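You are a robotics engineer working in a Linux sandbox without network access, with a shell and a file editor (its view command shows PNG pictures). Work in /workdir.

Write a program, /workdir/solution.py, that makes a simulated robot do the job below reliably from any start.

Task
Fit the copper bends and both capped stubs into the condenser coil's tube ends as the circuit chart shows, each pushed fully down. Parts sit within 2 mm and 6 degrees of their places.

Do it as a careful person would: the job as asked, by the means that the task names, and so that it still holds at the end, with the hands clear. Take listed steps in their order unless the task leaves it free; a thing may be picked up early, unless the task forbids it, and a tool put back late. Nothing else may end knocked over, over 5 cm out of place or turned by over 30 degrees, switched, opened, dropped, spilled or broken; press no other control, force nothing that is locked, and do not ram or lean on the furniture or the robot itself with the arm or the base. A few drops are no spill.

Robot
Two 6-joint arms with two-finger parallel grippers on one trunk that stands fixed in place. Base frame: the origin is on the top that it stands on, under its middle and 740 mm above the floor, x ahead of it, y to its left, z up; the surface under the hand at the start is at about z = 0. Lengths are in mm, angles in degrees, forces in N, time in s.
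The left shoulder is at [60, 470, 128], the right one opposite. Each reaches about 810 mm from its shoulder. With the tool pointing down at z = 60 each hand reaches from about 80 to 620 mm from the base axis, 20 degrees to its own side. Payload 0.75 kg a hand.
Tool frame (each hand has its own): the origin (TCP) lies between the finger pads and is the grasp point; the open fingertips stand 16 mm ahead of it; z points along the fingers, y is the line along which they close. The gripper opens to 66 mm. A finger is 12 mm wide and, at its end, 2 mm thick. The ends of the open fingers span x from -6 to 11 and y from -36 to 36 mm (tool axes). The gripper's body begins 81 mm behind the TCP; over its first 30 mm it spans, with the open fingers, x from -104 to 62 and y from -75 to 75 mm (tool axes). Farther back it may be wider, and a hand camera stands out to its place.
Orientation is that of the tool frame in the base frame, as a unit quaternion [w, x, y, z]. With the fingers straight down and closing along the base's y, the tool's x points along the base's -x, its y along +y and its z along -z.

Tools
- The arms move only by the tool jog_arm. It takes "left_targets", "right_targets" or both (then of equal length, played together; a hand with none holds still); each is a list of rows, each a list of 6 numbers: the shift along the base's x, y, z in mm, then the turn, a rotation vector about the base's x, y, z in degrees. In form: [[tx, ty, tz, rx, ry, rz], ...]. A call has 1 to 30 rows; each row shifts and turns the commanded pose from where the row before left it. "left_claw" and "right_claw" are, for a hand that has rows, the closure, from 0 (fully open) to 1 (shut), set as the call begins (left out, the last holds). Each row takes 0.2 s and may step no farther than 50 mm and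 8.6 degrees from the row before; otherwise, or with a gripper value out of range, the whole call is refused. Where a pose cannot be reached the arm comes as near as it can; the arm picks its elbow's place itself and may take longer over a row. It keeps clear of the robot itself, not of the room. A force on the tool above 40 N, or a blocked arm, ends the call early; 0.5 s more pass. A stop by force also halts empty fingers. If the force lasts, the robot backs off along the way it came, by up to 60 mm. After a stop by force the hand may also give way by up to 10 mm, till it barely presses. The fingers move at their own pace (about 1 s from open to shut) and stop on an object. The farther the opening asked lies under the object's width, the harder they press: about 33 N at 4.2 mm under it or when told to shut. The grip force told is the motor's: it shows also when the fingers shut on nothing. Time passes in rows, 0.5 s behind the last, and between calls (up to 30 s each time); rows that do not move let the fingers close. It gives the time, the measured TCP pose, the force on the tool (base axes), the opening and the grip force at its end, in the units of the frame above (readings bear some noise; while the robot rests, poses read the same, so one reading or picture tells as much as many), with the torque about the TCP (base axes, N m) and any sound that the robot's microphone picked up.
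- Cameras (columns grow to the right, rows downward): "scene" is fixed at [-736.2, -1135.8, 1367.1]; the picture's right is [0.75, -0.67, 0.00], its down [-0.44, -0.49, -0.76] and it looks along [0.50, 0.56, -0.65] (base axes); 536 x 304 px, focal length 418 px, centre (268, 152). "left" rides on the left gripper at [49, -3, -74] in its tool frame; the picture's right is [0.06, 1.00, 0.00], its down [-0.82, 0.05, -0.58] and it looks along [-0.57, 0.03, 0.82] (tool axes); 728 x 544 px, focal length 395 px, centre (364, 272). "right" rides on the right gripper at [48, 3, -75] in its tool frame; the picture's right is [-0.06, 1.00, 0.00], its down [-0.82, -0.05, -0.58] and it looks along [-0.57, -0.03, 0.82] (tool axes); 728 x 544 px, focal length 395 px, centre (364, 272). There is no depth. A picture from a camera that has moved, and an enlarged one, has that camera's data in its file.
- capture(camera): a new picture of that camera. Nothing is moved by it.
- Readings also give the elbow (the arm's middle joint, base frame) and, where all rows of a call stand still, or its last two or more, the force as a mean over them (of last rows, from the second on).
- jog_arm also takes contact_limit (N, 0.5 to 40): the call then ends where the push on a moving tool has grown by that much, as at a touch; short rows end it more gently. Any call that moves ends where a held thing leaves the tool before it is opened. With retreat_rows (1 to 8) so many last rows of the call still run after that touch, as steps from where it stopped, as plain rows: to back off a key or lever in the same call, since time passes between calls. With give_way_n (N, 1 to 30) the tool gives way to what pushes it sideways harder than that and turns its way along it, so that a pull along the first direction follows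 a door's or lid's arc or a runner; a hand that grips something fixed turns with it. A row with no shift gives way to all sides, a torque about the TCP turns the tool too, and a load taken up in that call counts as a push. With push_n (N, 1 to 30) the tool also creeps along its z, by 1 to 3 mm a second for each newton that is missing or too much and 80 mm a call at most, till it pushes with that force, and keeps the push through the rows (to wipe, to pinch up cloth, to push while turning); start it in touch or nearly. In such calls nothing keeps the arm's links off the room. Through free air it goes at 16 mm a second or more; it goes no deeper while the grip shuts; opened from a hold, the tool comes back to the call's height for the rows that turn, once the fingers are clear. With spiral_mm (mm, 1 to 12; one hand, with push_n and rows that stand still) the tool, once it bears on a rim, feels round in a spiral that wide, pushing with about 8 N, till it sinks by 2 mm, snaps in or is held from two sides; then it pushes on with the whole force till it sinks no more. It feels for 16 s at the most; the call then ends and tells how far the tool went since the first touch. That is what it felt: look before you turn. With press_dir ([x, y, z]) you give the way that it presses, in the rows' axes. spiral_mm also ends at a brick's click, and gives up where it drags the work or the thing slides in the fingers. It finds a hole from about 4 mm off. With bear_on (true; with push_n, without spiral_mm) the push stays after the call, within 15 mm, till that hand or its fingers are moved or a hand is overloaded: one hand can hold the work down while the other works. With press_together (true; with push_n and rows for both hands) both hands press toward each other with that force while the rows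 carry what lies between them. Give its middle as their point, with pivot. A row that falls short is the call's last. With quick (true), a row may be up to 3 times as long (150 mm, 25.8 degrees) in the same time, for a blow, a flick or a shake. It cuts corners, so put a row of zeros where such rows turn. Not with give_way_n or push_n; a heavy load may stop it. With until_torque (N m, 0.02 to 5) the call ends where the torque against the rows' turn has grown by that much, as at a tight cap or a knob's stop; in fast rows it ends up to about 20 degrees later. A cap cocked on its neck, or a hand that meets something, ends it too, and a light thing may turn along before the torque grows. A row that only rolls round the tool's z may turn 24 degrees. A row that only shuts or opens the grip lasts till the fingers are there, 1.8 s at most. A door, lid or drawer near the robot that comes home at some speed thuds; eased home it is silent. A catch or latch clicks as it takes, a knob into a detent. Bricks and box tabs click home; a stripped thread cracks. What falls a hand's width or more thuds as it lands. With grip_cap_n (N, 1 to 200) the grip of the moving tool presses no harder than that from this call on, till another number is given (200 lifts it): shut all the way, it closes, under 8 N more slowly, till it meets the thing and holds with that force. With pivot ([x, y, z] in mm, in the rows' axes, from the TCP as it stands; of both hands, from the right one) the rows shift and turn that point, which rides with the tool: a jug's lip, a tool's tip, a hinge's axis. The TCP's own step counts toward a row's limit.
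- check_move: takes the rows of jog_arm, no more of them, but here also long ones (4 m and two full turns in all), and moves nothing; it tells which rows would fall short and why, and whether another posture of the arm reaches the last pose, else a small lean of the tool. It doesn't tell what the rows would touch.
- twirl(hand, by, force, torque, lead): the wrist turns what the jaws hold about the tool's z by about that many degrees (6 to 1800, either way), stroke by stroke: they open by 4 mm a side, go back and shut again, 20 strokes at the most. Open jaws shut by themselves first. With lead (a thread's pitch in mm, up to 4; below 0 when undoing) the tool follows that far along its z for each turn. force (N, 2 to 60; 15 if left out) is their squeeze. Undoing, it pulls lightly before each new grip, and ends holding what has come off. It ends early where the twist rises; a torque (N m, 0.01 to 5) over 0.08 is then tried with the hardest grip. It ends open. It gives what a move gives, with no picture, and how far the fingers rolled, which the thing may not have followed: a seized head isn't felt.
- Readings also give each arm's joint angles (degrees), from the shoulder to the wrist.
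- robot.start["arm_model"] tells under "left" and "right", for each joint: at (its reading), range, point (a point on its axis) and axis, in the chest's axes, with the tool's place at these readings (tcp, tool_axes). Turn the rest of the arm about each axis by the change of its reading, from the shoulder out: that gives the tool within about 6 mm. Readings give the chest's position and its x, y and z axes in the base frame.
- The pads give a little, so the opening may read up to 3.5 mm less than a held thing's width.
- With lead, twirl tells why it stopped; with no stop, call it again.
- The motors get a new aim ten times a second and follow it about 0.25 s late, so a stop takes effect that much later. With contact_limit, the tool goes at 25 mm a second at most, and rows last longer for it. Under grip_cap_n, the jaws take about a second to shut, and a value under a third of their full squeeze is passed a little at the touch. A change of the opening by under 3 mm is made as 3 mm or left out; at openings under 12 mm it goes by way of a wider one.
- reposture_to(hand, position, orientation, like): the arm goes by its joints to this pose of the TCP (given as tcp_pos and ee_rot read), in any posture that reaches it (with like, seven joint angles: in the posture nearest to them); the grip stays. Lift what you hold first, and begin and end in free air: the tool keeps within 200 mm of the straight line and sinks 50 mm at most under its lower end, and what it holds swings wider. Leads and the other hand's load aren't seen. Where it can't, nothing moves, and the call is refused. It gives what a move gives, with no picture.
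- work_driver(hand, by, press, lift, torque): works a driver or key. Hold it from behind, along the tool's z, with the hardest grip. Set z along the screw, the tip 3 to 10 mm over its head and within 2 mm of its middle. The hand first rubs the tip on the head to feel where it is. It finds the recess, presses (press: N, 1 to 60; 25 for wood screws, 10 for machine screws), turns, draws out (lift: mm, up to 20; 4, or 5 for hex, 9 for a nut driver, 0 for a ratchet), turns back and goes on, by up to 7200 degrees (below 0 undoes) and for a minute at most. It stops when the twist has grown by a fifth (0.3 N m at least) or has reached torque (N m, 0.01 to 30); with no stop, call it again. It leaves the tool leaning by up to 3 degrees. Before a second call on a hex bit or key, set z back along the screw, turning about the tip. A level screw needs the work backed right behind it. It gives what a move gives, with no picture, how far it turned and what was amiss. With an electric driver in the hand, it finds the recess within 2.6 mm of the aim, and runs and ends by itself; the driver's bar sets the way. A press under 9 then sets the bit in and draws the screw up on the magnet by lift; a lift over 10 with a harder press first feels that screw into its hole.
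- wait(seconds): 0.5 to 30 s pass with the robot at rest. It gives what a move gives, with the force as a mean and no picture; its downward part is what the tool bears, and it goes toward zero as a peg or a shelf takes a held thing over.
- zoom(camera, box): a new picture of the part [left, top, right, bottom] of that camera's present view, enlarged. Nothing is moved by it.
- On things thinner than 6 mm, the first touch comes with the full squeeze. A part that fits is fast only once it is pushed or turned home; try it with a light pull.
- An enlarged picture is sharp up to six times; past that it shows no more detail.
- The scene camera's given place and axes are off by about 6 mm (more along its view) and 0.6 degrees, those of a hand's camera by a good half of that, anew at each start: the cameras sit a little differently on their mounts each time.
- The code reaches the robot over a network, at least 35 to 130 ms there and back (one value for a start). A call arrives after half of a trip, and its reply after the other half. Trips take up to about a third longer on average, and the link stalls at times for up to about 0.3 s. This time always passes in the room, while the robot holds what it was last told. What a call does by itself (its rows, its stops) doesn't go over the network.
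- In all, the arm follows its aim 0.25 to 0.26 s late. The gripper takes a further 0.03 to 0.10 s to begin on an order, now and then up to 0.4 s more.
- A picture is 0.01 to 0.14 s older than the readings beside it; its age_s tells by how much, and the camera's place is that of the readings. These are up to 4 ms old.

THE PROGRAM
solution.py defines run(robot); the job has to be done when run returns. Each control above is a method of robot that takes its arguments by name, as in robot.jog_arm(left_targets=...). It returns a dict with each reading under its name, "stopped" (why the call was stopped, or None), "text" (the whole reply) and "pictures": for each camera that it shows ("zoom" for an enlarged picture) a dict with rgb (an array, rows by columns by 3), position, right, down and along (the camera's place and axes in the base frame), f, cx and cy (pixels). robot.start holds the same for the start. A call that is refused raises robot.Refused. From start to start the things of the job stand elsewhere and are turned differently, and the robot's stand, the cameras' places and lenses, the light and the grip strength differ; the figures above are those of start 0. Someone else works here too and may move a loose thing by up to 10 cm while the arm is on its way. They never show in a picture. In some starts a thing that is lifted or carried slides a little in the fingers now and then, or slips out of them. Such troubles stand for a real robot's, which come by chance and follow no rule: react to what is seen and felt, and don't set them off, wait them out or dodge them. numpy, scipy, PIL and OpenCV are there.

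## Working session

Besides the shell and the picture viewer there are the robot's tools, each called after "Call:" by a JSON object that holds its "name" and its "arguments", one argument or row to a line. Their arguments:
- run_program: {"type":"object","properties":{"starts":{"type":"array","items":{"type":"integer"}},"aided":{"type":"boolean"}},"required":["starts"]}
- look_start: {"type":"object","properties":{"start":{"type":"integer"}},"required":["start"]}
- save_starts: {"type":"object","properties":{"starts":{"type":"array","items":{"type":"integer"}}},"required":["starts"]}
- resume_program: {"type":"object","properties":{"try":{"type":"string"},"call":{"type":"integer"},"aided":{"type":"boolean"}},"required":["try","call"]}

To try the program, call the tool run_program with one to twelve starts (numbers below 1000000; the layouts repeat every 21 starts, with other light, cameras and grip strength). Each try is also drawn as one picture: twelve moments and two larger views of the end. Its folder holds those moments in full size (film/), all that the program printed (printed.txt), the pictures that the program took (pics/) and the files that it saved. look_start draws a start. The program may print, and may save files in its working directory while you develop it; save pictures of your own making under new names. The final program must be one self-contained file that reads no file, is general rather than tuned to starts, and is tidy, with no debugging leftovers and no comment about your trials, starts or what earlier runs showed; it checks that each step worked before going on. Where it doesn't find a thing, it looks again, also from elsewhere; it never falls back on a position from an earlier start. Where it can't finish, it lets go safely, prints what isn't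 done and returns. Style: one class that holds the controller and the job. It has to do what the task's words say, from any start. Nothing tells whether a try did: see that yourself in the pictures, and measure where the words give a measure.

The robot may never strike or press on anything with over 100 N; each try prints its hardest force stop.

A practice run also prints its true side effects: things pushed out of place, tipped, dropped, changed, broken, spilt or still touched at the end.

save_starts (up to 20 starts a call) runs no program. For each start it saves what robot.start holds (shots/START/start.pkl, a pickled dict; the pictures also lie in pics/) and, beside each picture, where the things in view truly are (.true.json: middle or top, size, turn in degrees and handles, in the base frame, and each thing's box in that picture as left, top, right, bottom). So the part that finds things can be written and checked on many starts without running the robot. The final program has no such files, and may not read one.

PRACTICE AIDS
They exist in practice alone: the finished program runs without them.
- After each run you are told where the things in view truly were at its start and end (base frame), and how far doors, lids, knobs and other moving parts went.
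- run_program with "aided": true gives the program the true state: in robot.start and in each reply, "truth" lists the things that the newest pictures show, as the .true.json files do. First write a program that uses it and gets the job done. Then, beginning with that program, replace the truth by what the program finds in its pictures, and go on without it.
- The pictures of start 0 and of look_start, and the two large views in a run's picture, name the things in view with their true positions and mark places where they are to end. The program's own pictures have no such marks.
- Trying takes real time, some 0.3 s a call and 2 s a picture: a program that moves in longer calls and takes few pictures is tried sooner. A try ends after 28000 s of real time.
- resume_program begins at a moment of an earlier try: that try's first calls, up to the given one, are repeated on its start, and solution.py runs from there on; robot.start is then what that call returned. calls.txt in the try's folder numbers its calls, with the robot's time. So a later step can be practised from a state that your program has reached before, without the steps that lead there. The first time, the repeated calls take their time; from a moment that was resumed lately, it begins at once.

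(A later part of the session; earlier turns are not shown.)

```bash
cd /workdir && ls -R runs/004_start4; cat runs/004_start4/calls.txt; cut -c1-1500 runs/004_start4/printed.txt; for s in 10 11 12 13 14 15 16 17 18 19 20 21 22; do echo "== $s"; python3 -c "
import json
for t in json.load(open('shots/$s/pics/000_scene.true.json'))['things']: print(t['name'][:12],[int(v) for v in t['centre']],int(t['yaw']),t['tilt'],end=' | ')
print()
"; done
```

```text
runs/004_start4:
calls.txt
film
film.png
pics
printed.txt
solution.py

runs/004_start4/film:
00_0s.png
01_0s.png
02_0s.png
03_0s.png
04_0s.png
05_0s.png
06_1s.png
07_1s.png
08_1s.png
09_1s.png
10_1s.png
11_1s.png

runs/004_start4/pics:
000_left.json
000_left.png
000_right.json
000_right.png
000_scene.json
000_scene.png
001_zoom.json
001_zoom.png
002_zoom.json
002_zoom.png
004_left.json
004_left.png
005_zoom.json
005_zoom.png
1 0.1 s zoom
2 0.1 s zoom
3 0.9 s jog_arm
4 0.9 s capture
5 1.0 s zoom
6 1.1 s check_move
['Refused', 'start']
['stopped', 'text', 'time_s', 'left_tcp_pos', 'left_ee_rot', 'left_force', 'left_torque', 'left_width', 'left_finger_force', 'left_joint angles', 'left_elbow', 'right_tcp_pos', 'right_ee_rot', 'right_force', 'right_torque', 'right_width', 'right_finger_force', 'right_joint angles', 'right_elbow', 'chest position', 'chest axes', 'truth', 'pictures', 'arm_model']
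[{'name': 'short copper bend', 'centre': [173.0, 338.0, 32.0], 'size': [51.0, 13.0, 43.0], 'yaw': 56.0, 'tilt': 0, 'foot_top_z': [10.0, 53.0]}, {'name': 'short copper bend', 'centre': [226.0, -89.0, 22.0], 'size': [51.0, 13.0, 43.0], 'yaw': -112.0, 'tilt': 0, 'foot_top_z': [0.0, 43.0]}, {'name': 'short copper bend', 'centre': [9.0, -111.0, 22.0], 'size': [51.0, 13.0, 43.0], 'yaw': -130.0, 'tilt': 0, 'foot_top_z': [0.0, 43.0]}, {'name': 'short copper bend', 'centre': [50.0, 177.0, 22.0], 'size': [51.0, 13.0, 43.0], 'yaw': 48.0, 'tilt': 0, 'foot_top_z': [0.0, 43.0]}, {'name': 'short copper bend', 'centre': [138.0, -85.0, 32.0], 'size': [51.0, 13.0, 43.0], 'yaw': 107.0, 'tilt': 0, 'foot_top_z': [10.0, 53.0]}, {'name': 'short copper bend', 'centre': [166.0, 195.0, 32.0], 'size': [51.0, 13.0, 43.0], 'yaw': -31.0, 'tilt': 0, 'foot_top_z': [10.0, 53.0]}, {'name': 'short copper bend', 'centre': [146.0, 261.0, 32.0], 'size': [51.0, 13.0, 43.0], 'yaw': -92.0, 'tilt': 0, 'foot_top_z': [10.0, 53.0]}, {'name': 'short copper bend', 'centre': [197.0, 84.0, 6.0], 'size': [51.0, 13.0, 43.0], 'yaw': 58.0, 'tilt': 91, 'foot_top_z': [0.0, 13.0]}, {'name': 'tall copper crossover', 'centre': [164.0, -208.0, 43.0], 'size': [79.0, 13.0, 66.0], 'yaw': -90.0, 'tilt': 0, 'foot_top_z': [10.0, 76.0]}, {'name': 'blue outlet stub', 'centre': [116.0, 310.0, 42.0], 'size': [16.0, 16.0, 64.0], 'yaw': -90.0, 'tilt': 0, 'foot_top_z': [10.0, 74.0]}, {'name': 'red inlet stub', 'centre': [116.0, -210.0, 42.0], 'si
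1.45 times; it has an f, cx and cy of its own
{'position': array([-242.5, -591.6, 1062. ]), 'right': array([ 0.7004, -0.7137,  0.    ]), 'down': array([-0.5481, -0.5378, -0.6406]), 'along': array([ 0.4572,  0.4487, -0.7679]), 'f': 586.9, 'cx': 148.0, 'cy': 118.7, 'age_s': 0.097, 'rgb': (304, 536, 3)}
time_s: 0.9
left_tcp_pos: [327.3, 130.7, 278.2]
left_ee_rot: [-0.005, 0.003, 1.0, 0.006]
left_force: [-6.6, 8.5, -6.9]
left_torque: [-0.22, -0.09, -0.01]
left_width: 66.1
left_finger_force: 0.1
left_joint angles: [51.7, 17.4, 0.0, 56.8, 0.0, 106.7, 51.4]
left_elbow: [151.0, 354.9, 397.1]
right_tcp_pos: [259.0, -125.2, 298.7]
right_ee_rot: [-0.005, -0.003, 1.0, -0.004]
right_force: [-1.3, -0.9, -2.0]
right_torque: [0.0, -0.13, -0.02]
right_width: 66.1
right_finger_force: 0.1
right_joint angles: [59.9, 10.5, 0.0, 62.8, 0.3, 107.5, 59.5]
right_elbow: [116.9, -371.9, 411.9]
left joints allow a turn about the tool's z of: [220.0, -120.0]
chest position: [-0.0, -0.1, 128.0]
chest axes: [[1.0, 0.0, 0.0], [0.0, 1.0, 0.0], [0.0, 0.0, 1.0]]
dict_keys(['stopped', 'text', 'time_s', 'left_tcp_pos', 'left_ee_rot', 'left_force', 'left_torque', 'left_width', 'left_finger_force', 'left_joint angles', 'left_elbow', 'right_tcp_pos', 'right_ee_rot', 'right_force', 'right_torque', 'right_width', 'right_finger_force', 'right_joint angles', 'right_elbow', "left joints allow a turn about the tool's z of", 'chest position', 'chest axes', 'truth', 'pictures']) dict_keys([])
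taken
dict_keys(['stopped', 'text', 'taken', 'truth', 'pictures']) dict_keys(['left'])
3.02 times; it has an f, cx and cy of its own
{'position': array([279. , 127. , 352.4]), 'right': array([-0.0541,  0.9984,  0.0138]), 'down': array([0.8227, 0.0368, 0.5672]), 'along': array([ 0.5658,  0.0421, -0.8234]), 'f': 1192.6, 'cx': 376.1, 'cy': 822.0, 'age_s': 0.079, 'rgb': (544, 728, 3)}
left hand would fall short: row 4 (row 4: the arm is stretched; short by 195.0 mm and 0.0 degrees; no clear posture reaches the last pose from here)
{'stopped': None, 'text': 'left hand would fall short: row 4 (row 4: the arm is stretched; short by 195.0 mm and 0.0 degrees; no clear posture reaches the last pose from here)', 'left hand would fall short': 'row 4 (row 4: the arm is stretched; short by 195.0 mm and 0.0 degrees; no clear posture reaches the last pose from here)', 'truth': [{'name': 'short copper bend', 'centre': [173.0, 338.0, 32.0], 'size': [51.0, 13.0, 43.0], 'yaw': 56.0, 'tilt': 0, 'foot_top_z': [10.0, 53.0]}, {'name': 'short copper bend', 'centre': [226.0, -89.0, 22.0], 'size': [51.0, 13.0, 43.0], 'yaw': -112.0, 'tilt': 0, 'foot_top_z': [0.0, 43.0]}, {'name': 'short copper bend', 'centre': [9.0, -111.0, 22.0], 'size': [51.0, 13.0, 43.0], 'yaw': -130.0, 'tilt': 0, 'foot_top_z': [0.0, 43.0]}, {'name': 'short copper bend', 'centre': [50.0, 177.0, 22.0], 'size': [51.0, 13.0, 43.0], 'yaw': 48.0, 'tilt': 0, 'foot_top_z': [0.0, 43.0]}, {'name': 'short copper bend', 'centre': [138.0, -85.0, 32.0], 'size': [51.0, 13.0, 43.0], 'yaw': 107.0, 'tilt': 0, 'foot_top_z': [10.0, 53.0]}, {'name': 'short copper bend', 'centre': [166.0, 195.0, 32.0], 'size': [51.0, 13.0, 43.0], 'yaw': -31.0, 'tilt': 0, 'foot_top_z': [10.0, 53.0]}, {'name': 'short copper bend', 'centre': [146.0, 261.0, 32.0], 'size':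 [51.0, 13.0, 43.0], 'yaw': -92.0, 'tilt': 0, 'foot_top_z': [10.0, 53.0]}, {'name': 'short copper bend', 'centre': [197.0, 84.0, 6.0], 'size': [51.0, 13.0, 43.0], 'yaw': 58.0, 'tilt': 91, 'foot_top_z': [0.0, 13.0]}, {'name': 'tall
== 10
short copper [191, -120, 27] 137 16 | short copper [164, 47, 25] 127 12 | short copper [219, 81, 22] 140 0 | short copper [136, 262, 32] 150 0 | short copper [163, -55, 32] 6 0 | short copper [223, -285, 22] -167 0 | short copper [27, -111, 22] -139 0 | tall copper  [164, -208, 43] -90 0 | blue outlet  [116, 310, 42] -90 0 | red inlet st [116, -210, 42] -90 0 | leaflet [464, 535, 133] -71 0 | circuit char [476, -403, 133] -106 0 | 
== 11
short copper [84, 112, 27] -8 15 | short copper [229, -87, 22] 105 0 | short copper [219, -293, 22] 101 0 | short copper [182, 180, 32] 77 0 | short copper [169, 265, 32] 48 0 | short copper [-47, -100, 22] 64 0 | short copper [190, 33, 27] -68 15 | short copper [21, -262, 22] -159 0 | tall copper  [164, -258, 43] -90 0 | blue outlet  [116, 260, 42] -90 0 | red inlet st [116, -260, 42] -90 0 | circuit char [484, -493, 133] -105 0 | 
== 12
short copper [116, 184, 32] 18 0 | short copper [269, 357, 6] -67 91 | short copper [15, 129, 22] 60 0 | short copper [-25, 257, 22] -14 0 | short copper [251, -255, 22] 126 0 | short copper [142, 59, 27] 140 0 | short copper [97, 268, 27] -14 15 | short copper [217, 145, 22] -42 0 | tall copper  [164, -208, 43] -90 0 | blue outlet  [116, 310, 42] -90 0 | red inlet st [116, -210, 42] -90 0 | circuit char [461, -417, 133] -109 0 | leaflet [482, 504, 133] -73 0 | 
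== 13
short copper [209, -67, 22] -92 0 | short copper [194, -136, 27] 43 16 | short copper [271, 367, 22] -135 0 | short copper [36, 272, 22] 92 0 | short copper [197, 204, 27] -161 16 | short copper [-43, -82, 22] -117 0 | short copper [182, 15, 22] -3 0 | short copper [207, 68, 22] -153 0 | tall copper  [164, -258, 43] -90 0 | blue outlet  [116, 260, 42] -90 0 | red inlet st [116, -260, 42] -90 0 | leaflet [478, 455, 133] -74 0 | circuit char [468, -480, 133] -111 0 | 
== 14
short copper [229, -105, 22] -74 0 | short copper [174, 243, 32] 136 0 | short copper [127, 11, 25] -39 8 | short copper [-30, 110, 22] 156 0 | short copper [151, -344, 22] 99 0 | short copper [234, -319, 22] 110 0 | short copper [31, 244, 22] -137 0 | short copper [-3, -228, 22] -169 0 | tall copper  [164, -258, 43] -90 0 | blue outlet  [116, 260, 42] -90 0 | red inlet st [116, -260, 42] -90 0 | leaflet [478, 455, 133] -74 0 | circuit char [477, -478, 133] -107 0 | 
== 15
short copper [35, -161, 22] 67 0 | short copper [187, 427, 22] -97 0 | short copper [132, 143, 32] 87 0 | short copper [219, -7, 22] -44 0 | short copper [211, 56, 22] 142 0 | short copper [116, -104, 32] -90 0 | short copper [28, 191, 22] 116 0 | short copper [220, -125, 22] -143 0 | tall copper  [164, -208, 43] -90 0 | blue outlet  [116, 310, 42] -90 0 | red inlet st [116, -210, 42] -90 0 | circuit char [473, -437, 133] -110 0 | 
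== 16
short copper [129, -236, 32] -108 0 | short copper [118, -160, 32] -139 0 | short copper [54, -72, 22] -83 0 | short copper [-34, 102, 22] 55 0 | short copper [28, 154, 22] 73 0 | short copper [198, -421, 22] 70 0 | short copper [183, -64, 6] 158 91 | short copper [1, -242, 22] 32 0 | tall copper  [164, -308, 43] -90 0 | blue outlet  [116, 210, 42] -90 0 | red inlet st [116, -310, 42] -90 0 | leaflet [476, 416, 133] -71 0 | circuit char [478, -505, 133] -106 0 | 
== 17
short copper [216, 222, 22] -27 0 | short copper [212, 122, 22] -99 0 | short copper [62, 180, 22] 115 0 | short copper [22, 330, 22] 70 0 | short copper [74, -287, 22] -95 0 | short copper [163, 99, 32] -70 0 | short copper [211, 302, 6] 88 91 | short copper [176, -291, 22] -117 0 | tall copper  [164, -208, 43] -90 0 | blue outlet  [116, 310, 42] -90 0 | red inlet st [116, -210, 42] -90 0 | circuit char [478, -405, 133] -106 0 | 
== 18
short copper [44, 331, 22] -61 0 | short copper [159, 299, 32] 105 0 | short copper [217, 117, 6] 113 91 | short copper [228, -33, 22] -96 0 | short copper [132, -135, 32] -91 0 | short copper [244, -286, 22] 68 0 | short copper [92, 47, 22] 140 0 | tall copper  [164, -208, 43] -90 0 | blue outlet  [116, 310, 42] -90 0 | circuit char [474, -452, 133] -106 0 | 
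== 19
short copper [32, 234, 22] 92 0 | short copper [182, 409, 22] 6 0 | short copper [145, -7, 32] -46 0 | short copper [210, 68, 22] 101 0 | short copper [60, -230, 22] 43 0 | short copper [136, 101, 32] 83 0 | short copper [161, -333, 22] 155 0 | short copper [190, -119, 27] -42 17 | tall copper  [164, -208, 43] -90 0 | blue outlet  [116, 310, 42] -90 0 | red inlet st [116, -210, 42] -90 0 | leaflet [478, 505, 133] -74 0 | circuit char [478, -405, 133] -106 0 | 
== 20
short copper [53, -241, 22] 56 0 | short copper [78, 66, 22] 117 0 | short copper [161, 320, 11] -122 94 | short copper [112, 166, 32] 132 0 | short copper [38, 230, 22] 107 0 | short copper [225, -372, 22] 66 0 | short copper [207, -57, 6] -88 91 | short copper [225, -115, 22] 88 0 | tall copper  [164, -258, 43] -90 0 | blue outlet  [116, 260, 42] -90 0 | red inlet st [116, -260, 42] -90 0 | circuit char [478, -484, 133] -105 0 | 
== 21
short copper [211, 45, 22] -99 0 | short copper [74, 57, 6] 90 91 | short copper [180, 257, 27] 151 15 | short copper [56, -235, 22] -97 0 | short copper [161, -90, 32] 101 0 | short copper [227, -34, 22] 82 0 | short copper [102, -136, 32] 103 0 | tall copper  [164, -258, 43] -90 0 | red inlet st [116, -260, 42] -90 0 | leaflet [459, 465, 133] -70 0 | circuit char [470, -480, 133] -108 0 | 
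== 22
short copper [217, 246, 22] 120 0 | short copper [233, 177, 22] 95 0 | short copper [127, 345, 6] -62 91 | short copper [50, 240, 22] -131 0 | short copper [-1, -304, 22] -33 0 | short copper [215, -29, 22] -58 0 | short copper [139, 76, 32] -105 0 | short copper [213, -96, 22] -37 0 | tall copper  [164, -258, 43] -90 0 | blue outlet  [116, 260, 42] -90 0 | red inlet st [116, -260, 42] -90 0 | circuit char [481, -458, 133] -107 0 | 
```

View /workdir/runs/004_start4/film.png

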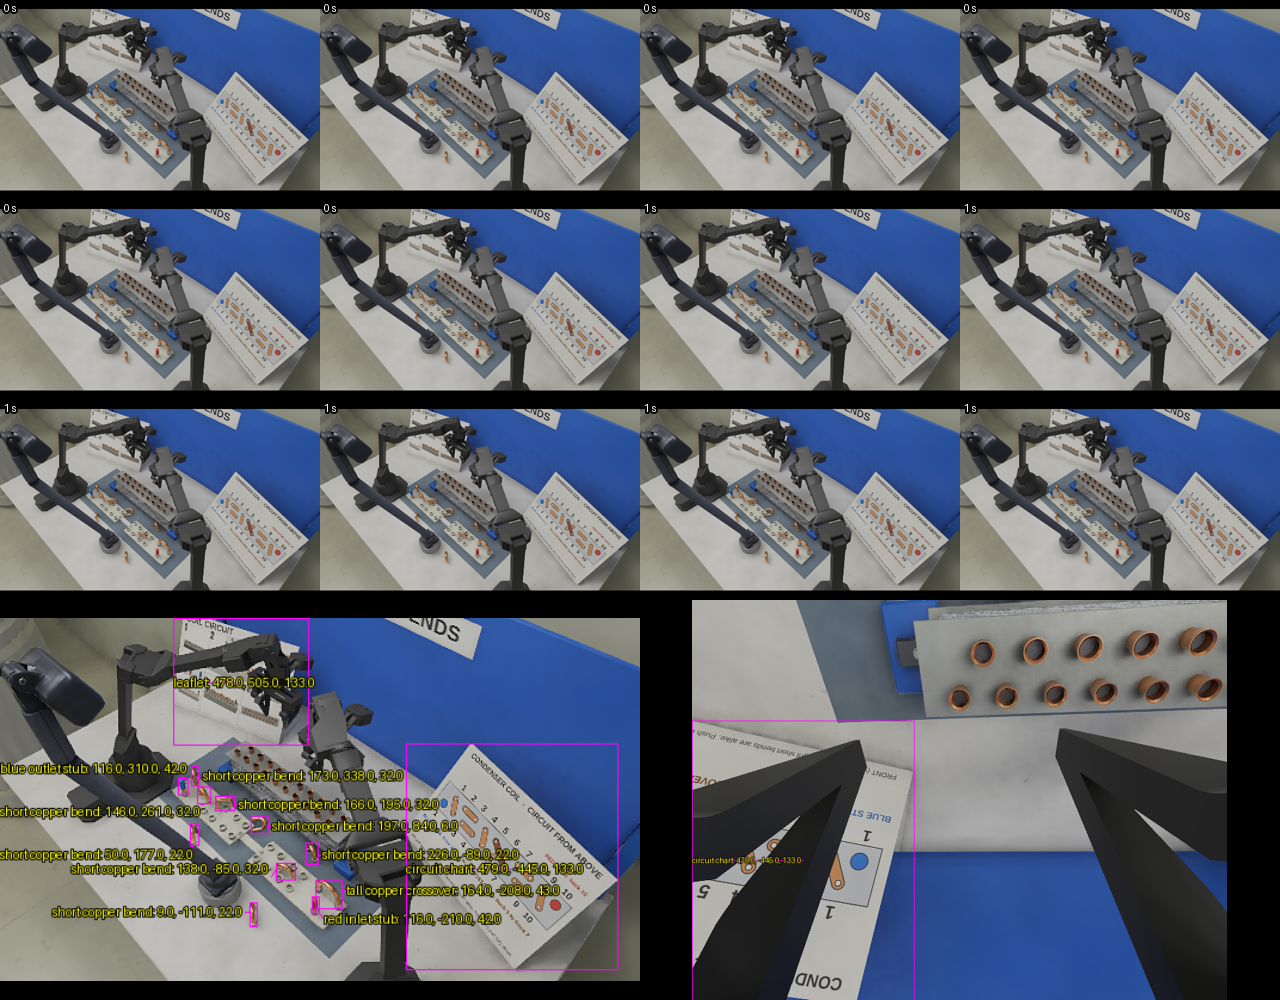

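View /workdir/runs/004_start4/pics/001_zoom.png

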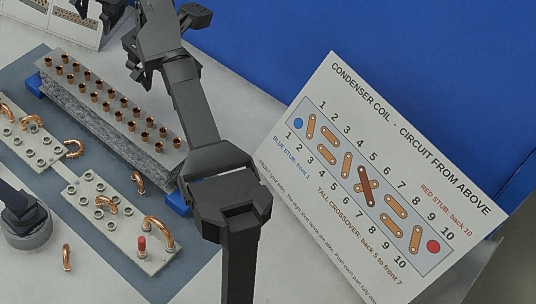

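View /workdir/runs/004_start4/pics/005_zoom.png

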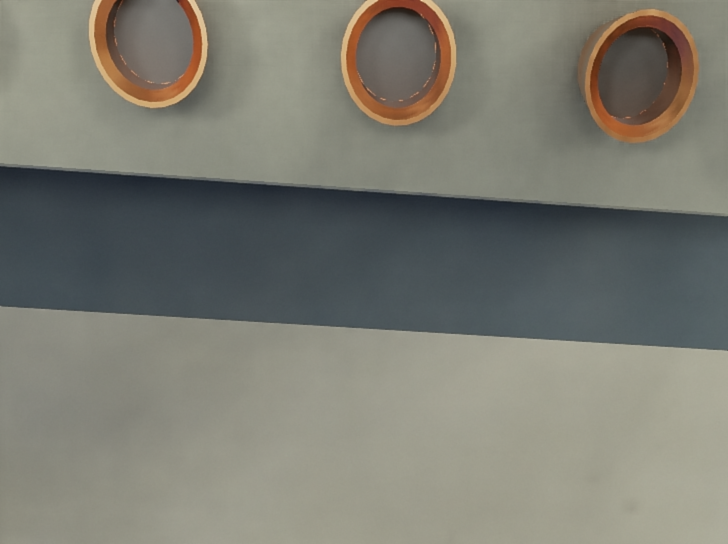

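```bash
cd /workdir && python3 -c "
import pickle, numpy as np, cv2
ims=[]
for s in range(6,21):
    d=pickle.load(open(f'shots/{s}/start.pkl','rb'))
    p=d['pictures']['scene']
    print(s,p['position'],p['f'],d['left_tcp_pos'],d['right_tcp_pos'], d['arm_model']['left']['point'][0],d['arm_model']['right']['point'][0])
    ims.append(p['rgb'])
cv2.imwrite('tmp/b.png',np.vstack([np.hstack(ims[i:i+3]) for i in range(0,15,3)])[...,::-1])
"
```

```text
6 [-618.7 -907.9 1538.6] 417.6 [396.3, 470.7, 268.5] [293.2, -196.7, 274.6] [60.0, 470.0, -48.0] [60.0, -470.0, -48.0]
7 [-460.1 -805.   758.7] 417.6 [282.6, 57.3, 273.3] [288.6, -203.7, 274.9] [60.0, 470.0, -48.0] [60.0, -470.0, -48.0]
8 [-328.2  513.8 1093.7] 331.5 [300.6, 469.6, 325.2] [285.2, -386.6, 368.7] [60.0, 470.0, -48.0] [60.0, -470.0, -48.0]
9 [-337.5  541.2 1005. ] 417.6 [396.6, 471.3, 270.2] [322.4, -336.2, 275.2] [60.0, 470.0, -48.0] [60.0, -470.0, -48.0]
10 [-193.4  565.7 1102. ] 373.6 [396.5, 469.8, 269.4] [369.9, -321.5, 275.0] [60.0, 470.0, -48.0] [60.0, -470.0, -48.0]
11 [-362.7  787.6  772.6] 417.6 [286.5, 34.1, 273.0] [305.1, -286.3, 306.2] [60.0, 470.0, -48.0] [60.0, -470.0, -48.0]
12 [-562.4  914.8 1151.7] 417.6 [326.6, 133.8, 273.7] [320.3, -146.7, 273.6] [60.0, 470.0, -48.0] [60.0, -470.0, -48.0]
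13 [-252.6  812.9  765.2] 401.6 [332.7, 116.6, 274.2] [332.3, -118.9, 273.7] [60.0, 470.0, -48.0] [60.0, -470.0, -48.0]
14 [-186.   559.4 1112.2] 334.1 [300.9, 469.6, 325.0] [305.2, -403.2, 359.0] [60.0, 470.0, -48.0] [60.0, -470.0, -48.0]
15 [-227.3  647.  1078.9] 368.7 [280.2, 70.7, 296.0] [305.5, -177.1, 274.9] [60.0, 470.0, -48.0] [60.0, -470.0, -48.0]
16 [-225.3  529.3 1062.6] 406.8 [396.8, 470.0, 291.3] [356.8, -393.3, 296.9] [60.0, 470.0, -48.0] [60.0, -470.0, -48.0]
17 [-163.8 -514.2 1094. ] 349.7 [323.7, 140.2, 273.6] [331.9, -120.4, 274.0] [60.0, 470.0, -48.0] [60.0, -470.0, -48.0]
18 [-329.4 -199.4 1580.8] 417.6 [276.6, 82.1, 273.7] [261.7, -122.5, 299.3] [60.0, 470.0, -48.0] [60.0, -470.0, -48.0]
19 [-303.2 -451.4 1096.5] 357.0 [300.7, 470.1, 325.2] [300.5, -469.9, 321.0] [60.0, 470.0, -48.0] [60.0, -470.0, -48.0]
20 [-546.8  902.4 1118.8] 417.6 [284.3, 46.6, 273.1] [332.4, -253.2, 275.1] [60.0, 470.0, -48.0] [60.0, -470.0, -48.0]
```

View /workdir/tmp/b.png

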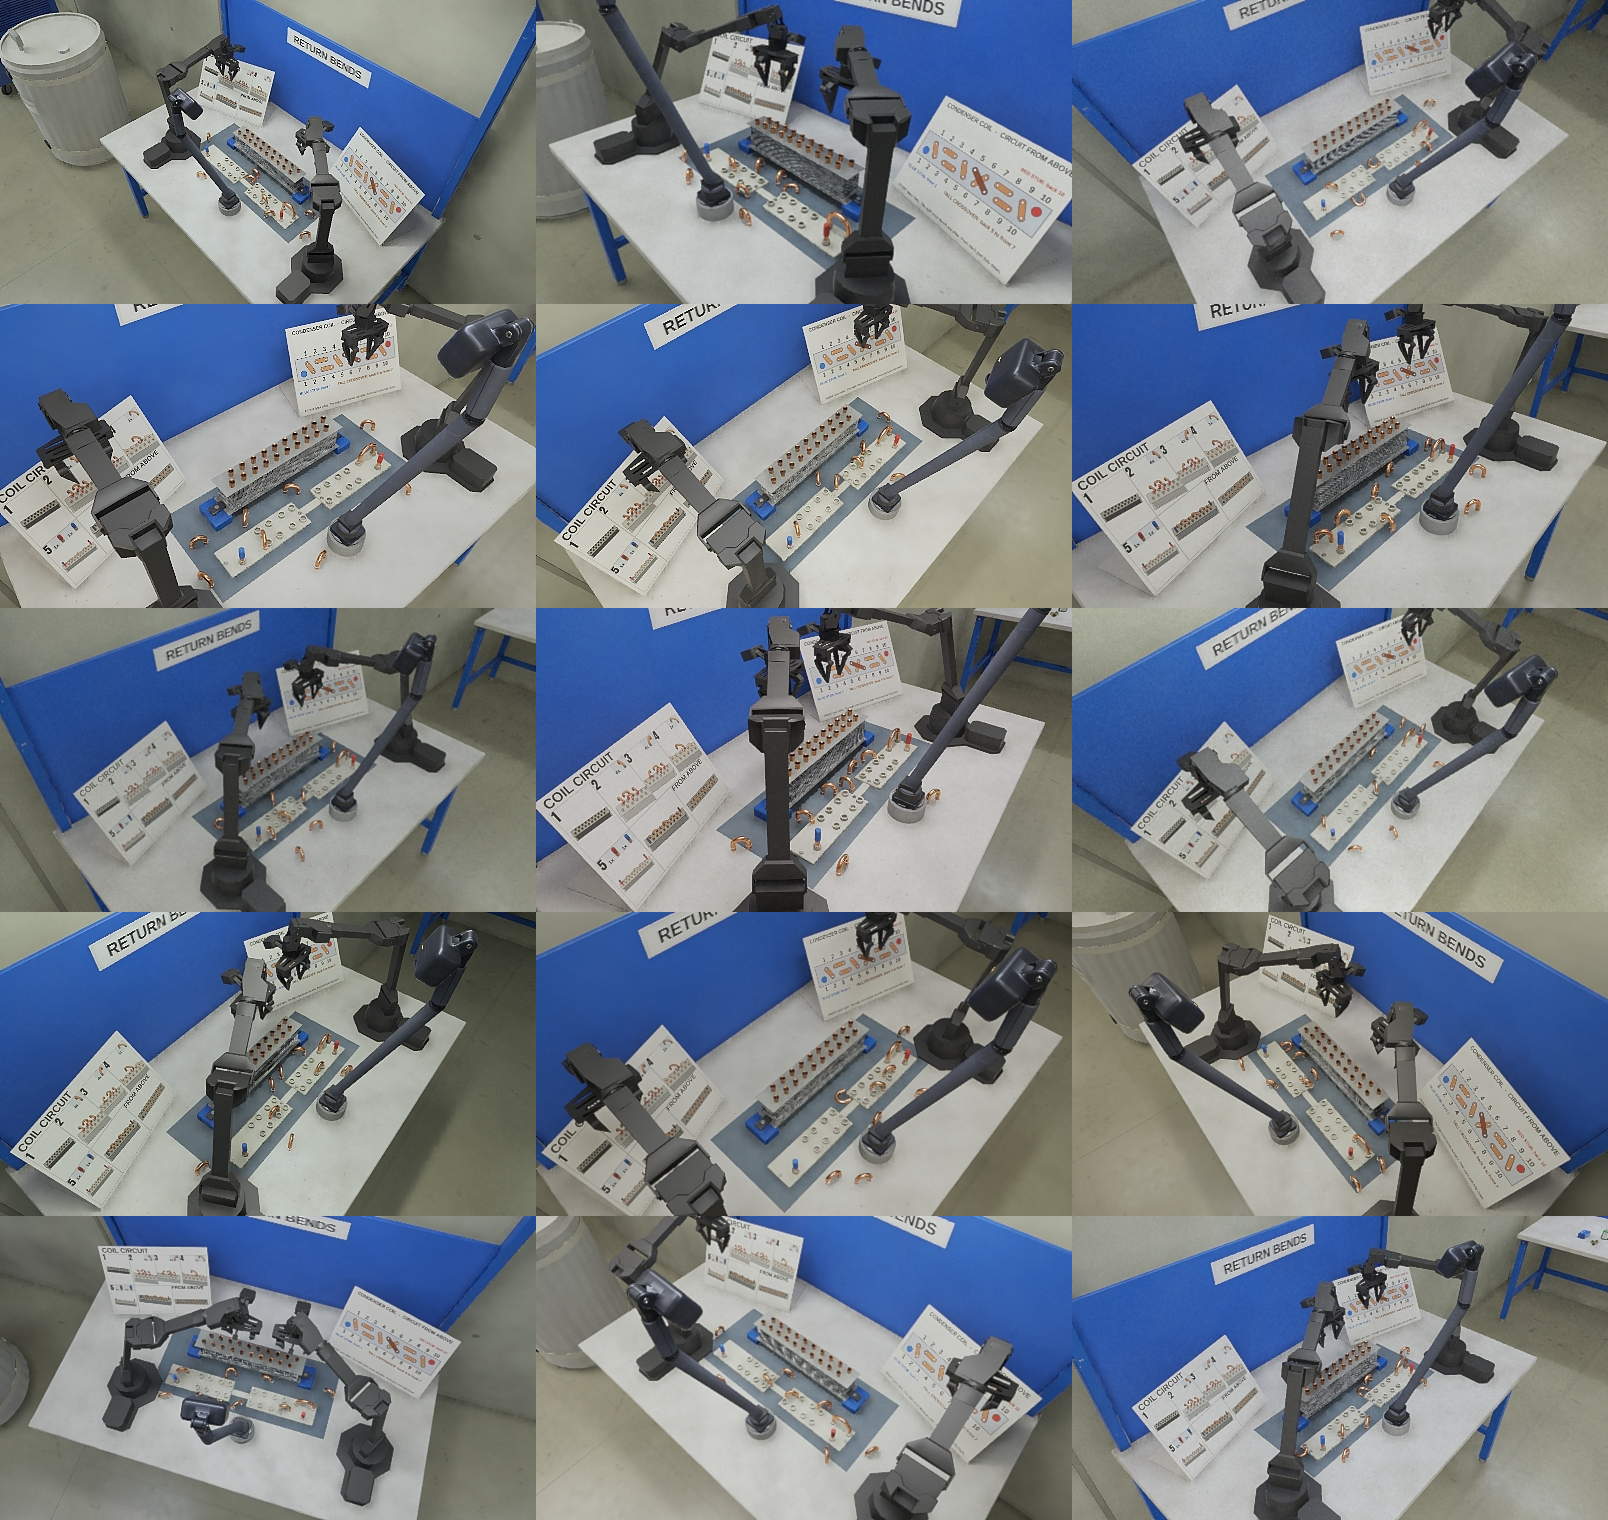

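```bash
cd /workdir && cat > solution.py <<'EOF'
import numpy as np, cv2, time
def proj(p,X):
    d=np.array(X,float)-p['position']
    z=d@p['along']
    return np.array([p['cx']+p['f']*(d@p['right'])/z,p['cy']+p['f']*(d@p['down'])/z]), z
def run(robot):
    p=robot.start['pictures']['scene']
    def zz(X,mm):
        u,z=proj(p,X); h=mm*p['f']/z; w=h*536/304
        box=[max(0,u[0]-w),max(0,u[1]-h),min(536,u[0]+w),min(304,u[1]+h)]
        r=robot.zoom(camera='scene',box=[int(b) for b in box]); print(X,box,r['text'])
    T=robot.start['truth']
    for t in T:
        if t['name'] in('leaflet','circuit chart'):
            c=np.array(t['centre']); a=np.radians(t['yaw']); e=np.array([np.cos(a),np.sin(a),0])
            for dz in (60,-50):
                for k in (-110,110):
                    zz(c+k*e+[dz*0.6,0,dz],95)
    for y in (-200,0,200):
        zz([300,y,60],70)
    for y in (-230,0,230):
        zz([140,y,20],70)
EOF
```

```text
(no output)
```

Call:
{"name": "run_program", "arguments": {
  "starts": [13,17],
  "aided": true
}}

```text
start 13: the program ran to its end; ended at 1 s after 14 calls; force stops 0; side effects: none; picture: runs/005_start13/film.png
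truly, at the start (base frame, mm): short copper bend middle [209.0, -67.0, 22.0], turned -92.0 degrees; short copper bend middle [194.0, -136.0, 27.0], turned 43.0 degrees; short copper bend middle [271.0, 367.0, 22.0], turned -135.0 degrees; short copper bend middle [36.0, 272.0, 22.0], turned 92.0 degrees; short copper bend middle [197.0, 204.0, 27.0], turned -161.0 degrees; short copper bend middle [-43.0, -82.0, 22.0], turned -117.0 degrees; short copper bend middle [182.0, 15.0, 22.0], turned -3.0 degrees; short copper bend middle [207.0, 68.0, 22.0], turned -153.0 degrees; tall copper crossover middle [164.0, -258.0, 43.0], turned -90.0 degrees; blue outlet stub middle [116.0, 260.0, 42.0], turned -90.0 degrees; red inlet stub middle [116.0, -260.0, 42.0], turned -90.0 degrees; leaflet middle [478.0, 455.0, 133.0], turned -74.0 degrees; circuit chart middle [468.0, -480.0, 133.0], turned -111.0 degrees
truly, at the end (base frame, mm): short copper bend middle [209.0, -67.0, 22.0], turned -92.0 degrees; short copper bend middle [194.0, -136.0, 27.0], turned 43.0 degrees; short copper bend middle [271.0, 367.0, 22.0], turned -135.0 degrees; short copper bend middle [36.0, 272.0, 22.0], turned 92.0 degrees; short copper bend middle [197.0, 204.0, 27.0], turned -161.0 degrees; short copper bend middle [-43.0, -82.0, 22.0], turned -117.0 degrees; short copper bend middle [182.0, 15.0, 22.0], turned -3.0 degrees; short copper bend middle [207.0, 68.0, 22.0], turned -153.0 degrees; tall copper crossover middle [164.0, -258.0, 43.0], turned -90.0 degrees; blue outlet stub middle [116.0, 260.0, 42.0], turned -90.0 degrees; red inlet stub middle [116.0, -260.0, 42.0], turned -90.0 degrees; leaflet middle [478.0, 455.0, 133.0], turned -74.0 degrees; circuit chart middle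 [468.0, -480.0, 133.0], turned -111.0 degrees
64(173.52227314355804)] 4.03 times; it has an f, cx and cy of its own
[417.67989086 560.73878655  83.        ] [np.float64(11.313096601424036), np.float64(196.97401664946446), np.float64(163.42664499418038), np.float64(283.24737245431135)] 3.49 times; it has an f, cx and cy of its own
[478.32010914 349.26121345  83.        ] [np.float64(80.24301062945909), np.float64(142.74238742149126), np.float64(208.25311655585188), np.float64(215.34513406631103)] 4.16 times; it has an f, cx and cy of its own
[ 543.42047445 -377.30615309  193.        ] [np.float64(235.4293333864815), np.float64(20.925310316226593), np.float64(325.68434494193224), np.float64(72.11471985513896)] 5.85 times; it has an f, cx and cy of its own
[ 464.57952555 -582.69384691  193.        ] [np.float64(283.89868696837806), np.float64(10.749326190471727), np.float64(368.62662092676106), np.float64(58.803975301196424)] 6.31 times; it has an f, cx and cy of its own
[ 477.42047445 -377.30615309   83.        ] [np.float64(250.29067502066448), np.float64(53.200339795721035), np.float64(338.50220907415303), np.float64(103.23076209471454)] 6.08 times; it has an f, cx and cy of its own
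[ 398.57952555 -582.69384691   83.        ] [np.float64(296.83768418835024), np.float64(41.30653745258427), np.float64(379.7622557380576), np.float64(88.33838400316458)] 6.46 times; it has an f, cx and cy of its own
[300, -200, 60] [np.float64(273.30431212605697), np.float64(96.70713491697647), np.float64(347.286995067857), np.float64(138.66746255560932)] 7.24 times; it has an f, cx and cy of its own
[300, 0, 60] [np.float64(235.17498050070995), np.float64(122.84743123734664), np.float64(317.1500217663184), np.float64(169.34073822381114)] 6.47 times; it has an f, cx and cy of its own
[300, 200, 60] [np.float64(187.80965002973795), np.float64(155.31964412555766), np.float64(279.7130240804392), np.float64(207.44394582595538)] 5.83 times; it has an f, cx and cy of its own
[140, -230, 20] [np.float64(318.7098943422281), np.float64(117.81761479400042), np.float64(394.47576622909395), np.float64(160.78930332684973)] 7.05 times; it has an f, cx and cy of its own
[140, 0, 20] [np.float64(278.81526117459515), np.float64(151.94458479211957), np.float64(364.4094453733773), np.float64(200.4905400093393)] 6.20 times; it has an f, cx and cy of its own
[140, 230, 20] [np.float64(227.02765177707477), np.float64(196.2451348124007), np.float64(325.3800633020154), np.float64(252.02709955788941)] 5.43 times; it has an f, cx and cy of its own

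start 17: the program ran to its end; ended at 1 s after 10 calls; force stops 0; side effects: none; picture: runs/005_start17/film.png
truly, at the start (base frame, mm): short copper bend middle [216.0, 222.0, 22.0], turned -27.0 degrees; short copper bend middle [212.0, 122.0, 22.0], turned -99.0 degrees; short copper bend middle [62.0, 180.0, 22.0], turned 115.0 degrees; short copper bend middle [22.0, 330.0, 22.0], turned 70.0 degrees; short copper bend middle [74.0, -287.0, 22.0], turned -95.0 degrees; short copper bend middle [163.0, 99.0, 32.0], turned -70.0 degrees; short copper bend middle [211.0, 302.0, 6.0], turned 88.0 degrees; short copper bend middle [176.0, -291.0, 22.0], turned -117.0 degrees; tall copper crossover middle [164.0, -208.0, 43.0], turned -90.0 degrees; blue outlet stub middle [116.0, 310.0, 42.0], turned -90.0 degrees; red inlet stub middle [116.0, -210.0, 42.0], turned -90.0 degrees; circuit chart middle [478.0, -405.0, 133.0], turned -106.0 degrees
truly, at the end (base frame, mm): short copper bend middle [216.0, 222.0, 22.0], turned -27.0 degrees; short copper bend middle [212.0, 122.0, 22.0], turned -99.0 degrees; short copper bend middle [62.0, 180.0, 22.0], turned 115.0 degrees; short copper bend middle [22.0, 330.0, 22.0], turned 70.0 degrees; short copper bend middle [74.0, -287.0, 22.0], turned -95.0 degrees; short copper bend middle [163.0, 99.0, 32.0], turned -70.0 degrees; short copper bend middle [211.0, 302.0, 6.0], turned 88.0 degrees; short copper bend middle [176.0, -291.0, 22.0], turned -117.0 degrees; tall copper crossover middle [164.0, -208.0, 43.0], turned -90.0 degrees; blue outlet stub middle [116.0, 310.0, 42.0], turned -90.0 degrees; red inlet stub middle [116.0, -210.0, 42.0], turned -90.0 degrees; circuit chart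 middle [478.0, -405.0, 133.0], turned -106.0 degrees
[ 544.32010914 -299.26121345  193.        ] [np.float64(350.7789072422115), np.float64(129.11560957321868), np.float64(458.6861256568759), np.float64(190.31671852481932)] 4.96 times; it has an f, cx and cy of its own
[ 483.67989086 -510.73878655  193.        ] [np.float64(390.73434512663863), np.float64(186.50204932229838), np.float64(511.73462363532525), np.float64(255.12907295409082)] 4.41 times; it has an f, cx and cy of its own
[ 478.32010914 -299.26121345   83.        ] [np.float64(330.24420920952275), np.float64(159.78565352914293), np.float64(431.93065221041434), np.float64(217.45856149979787)] 5.24 times; it has an f, cx and cy of its own
[ 417.67989086 -510.73878655   83.        ] [np.float64(365.3030447083233), np.float64(216.97065249751796), np.float64(478.53568528338343), np.float64(281.1921501371043)] 4.68 times; it has an f, cx and cy of its own
[300, -200, 60] [np.float64(282.4354604329767), np.float64(179.31766270163507), np.float64(357.33747095857495), np.float64(221.79940001466093)] 7.15 times; it has an f, cx and cy of its own
[300, 0, 60] [np.float64(246.65833772760993), np.float64(141.1491373932452), np.float64(316.0955029730834), np.float64(180.53141021903616)] 7.66 times; it has an f, cx and cy of its own
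[300, 200, 60] [np.float64(215.74681386128452), np.float64(108.17143567225821), np.float64(280.4623390605893), np.float64(144.87576339723705)] 8.25 times; it has an f, cx and cy of its own
[140, -230, 20] [np.float64(249.23855274005592), np.float64(218.8504344712682), np.float64(326.68265859099637), np.float64(262.7739571926971)] 6.91 times; it has an f, cx and cy of its own
[140, 0, 20] [np.float64(210.11790683904144), np.float64(170.70144416203877), np.float64(280.93501510812877), np.float64(210.8663712400286)] 7.60 times; it has an f, cx and cy of its own
[140, 230, 20] [np.float64(177.16471717925023), np.float64(130.14324853300542), np.float64(242.39958867386443), np.float64(167.14213087323435)] 8.22 times; it has an f, cx and cy of its own
```

```bash
cd /workdir && cat > mont.py <<'EOF'
import sys, cv2, numpy as np
def mont(files,out,cols=3,scale=1.0):
    ims=[cv2.imread(f) if isinstance(f,str) else f for f in files]
    if scale!=1: ims=[cv2.resize(i,None,fx=scale,fy=scale,interpolation=cv2.INTER_AREA if scale<1 else cv2.INTER_CUBIC) for i in ims]
    H=max(i.shape[0] for i in ims); W=max(i.shape[1] for i in ims)
    rows=(len(ims)+cols-1)//cols
    M=np.zeros((rows*H,cols*W,3),np.uint8)
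    for k,i in enumerate(ims):
        i=i.copy()
        if isinstance(files[k],str): cv2.putText(i,files[k].split('/')[-1][:-4],(3,14),0,0.5,(0,255,255),1)
        M[k//cols*H:k//cols*H+i.shape[0],k%cols*W:k%cols*W+i.shape[1]]=i
    cv2.imwrite(out,M)
if __name__=='__main__':
    mont(sys.argv[4:],sys.argv[1],int(sys.argv[2]),float(sys.argv[3]))
EOF
python3 mont.py tmp/a.png 2 1.4 runs/005_start13/pics/00[1-4]_zoom.png; python3 mont.py tmp/b.png 3 1 runs/005_start17/pics/00[1-9]_zoom.png runs/005_start13/pics/01[0-4]_zoom.png
```

```text
(no output)
```

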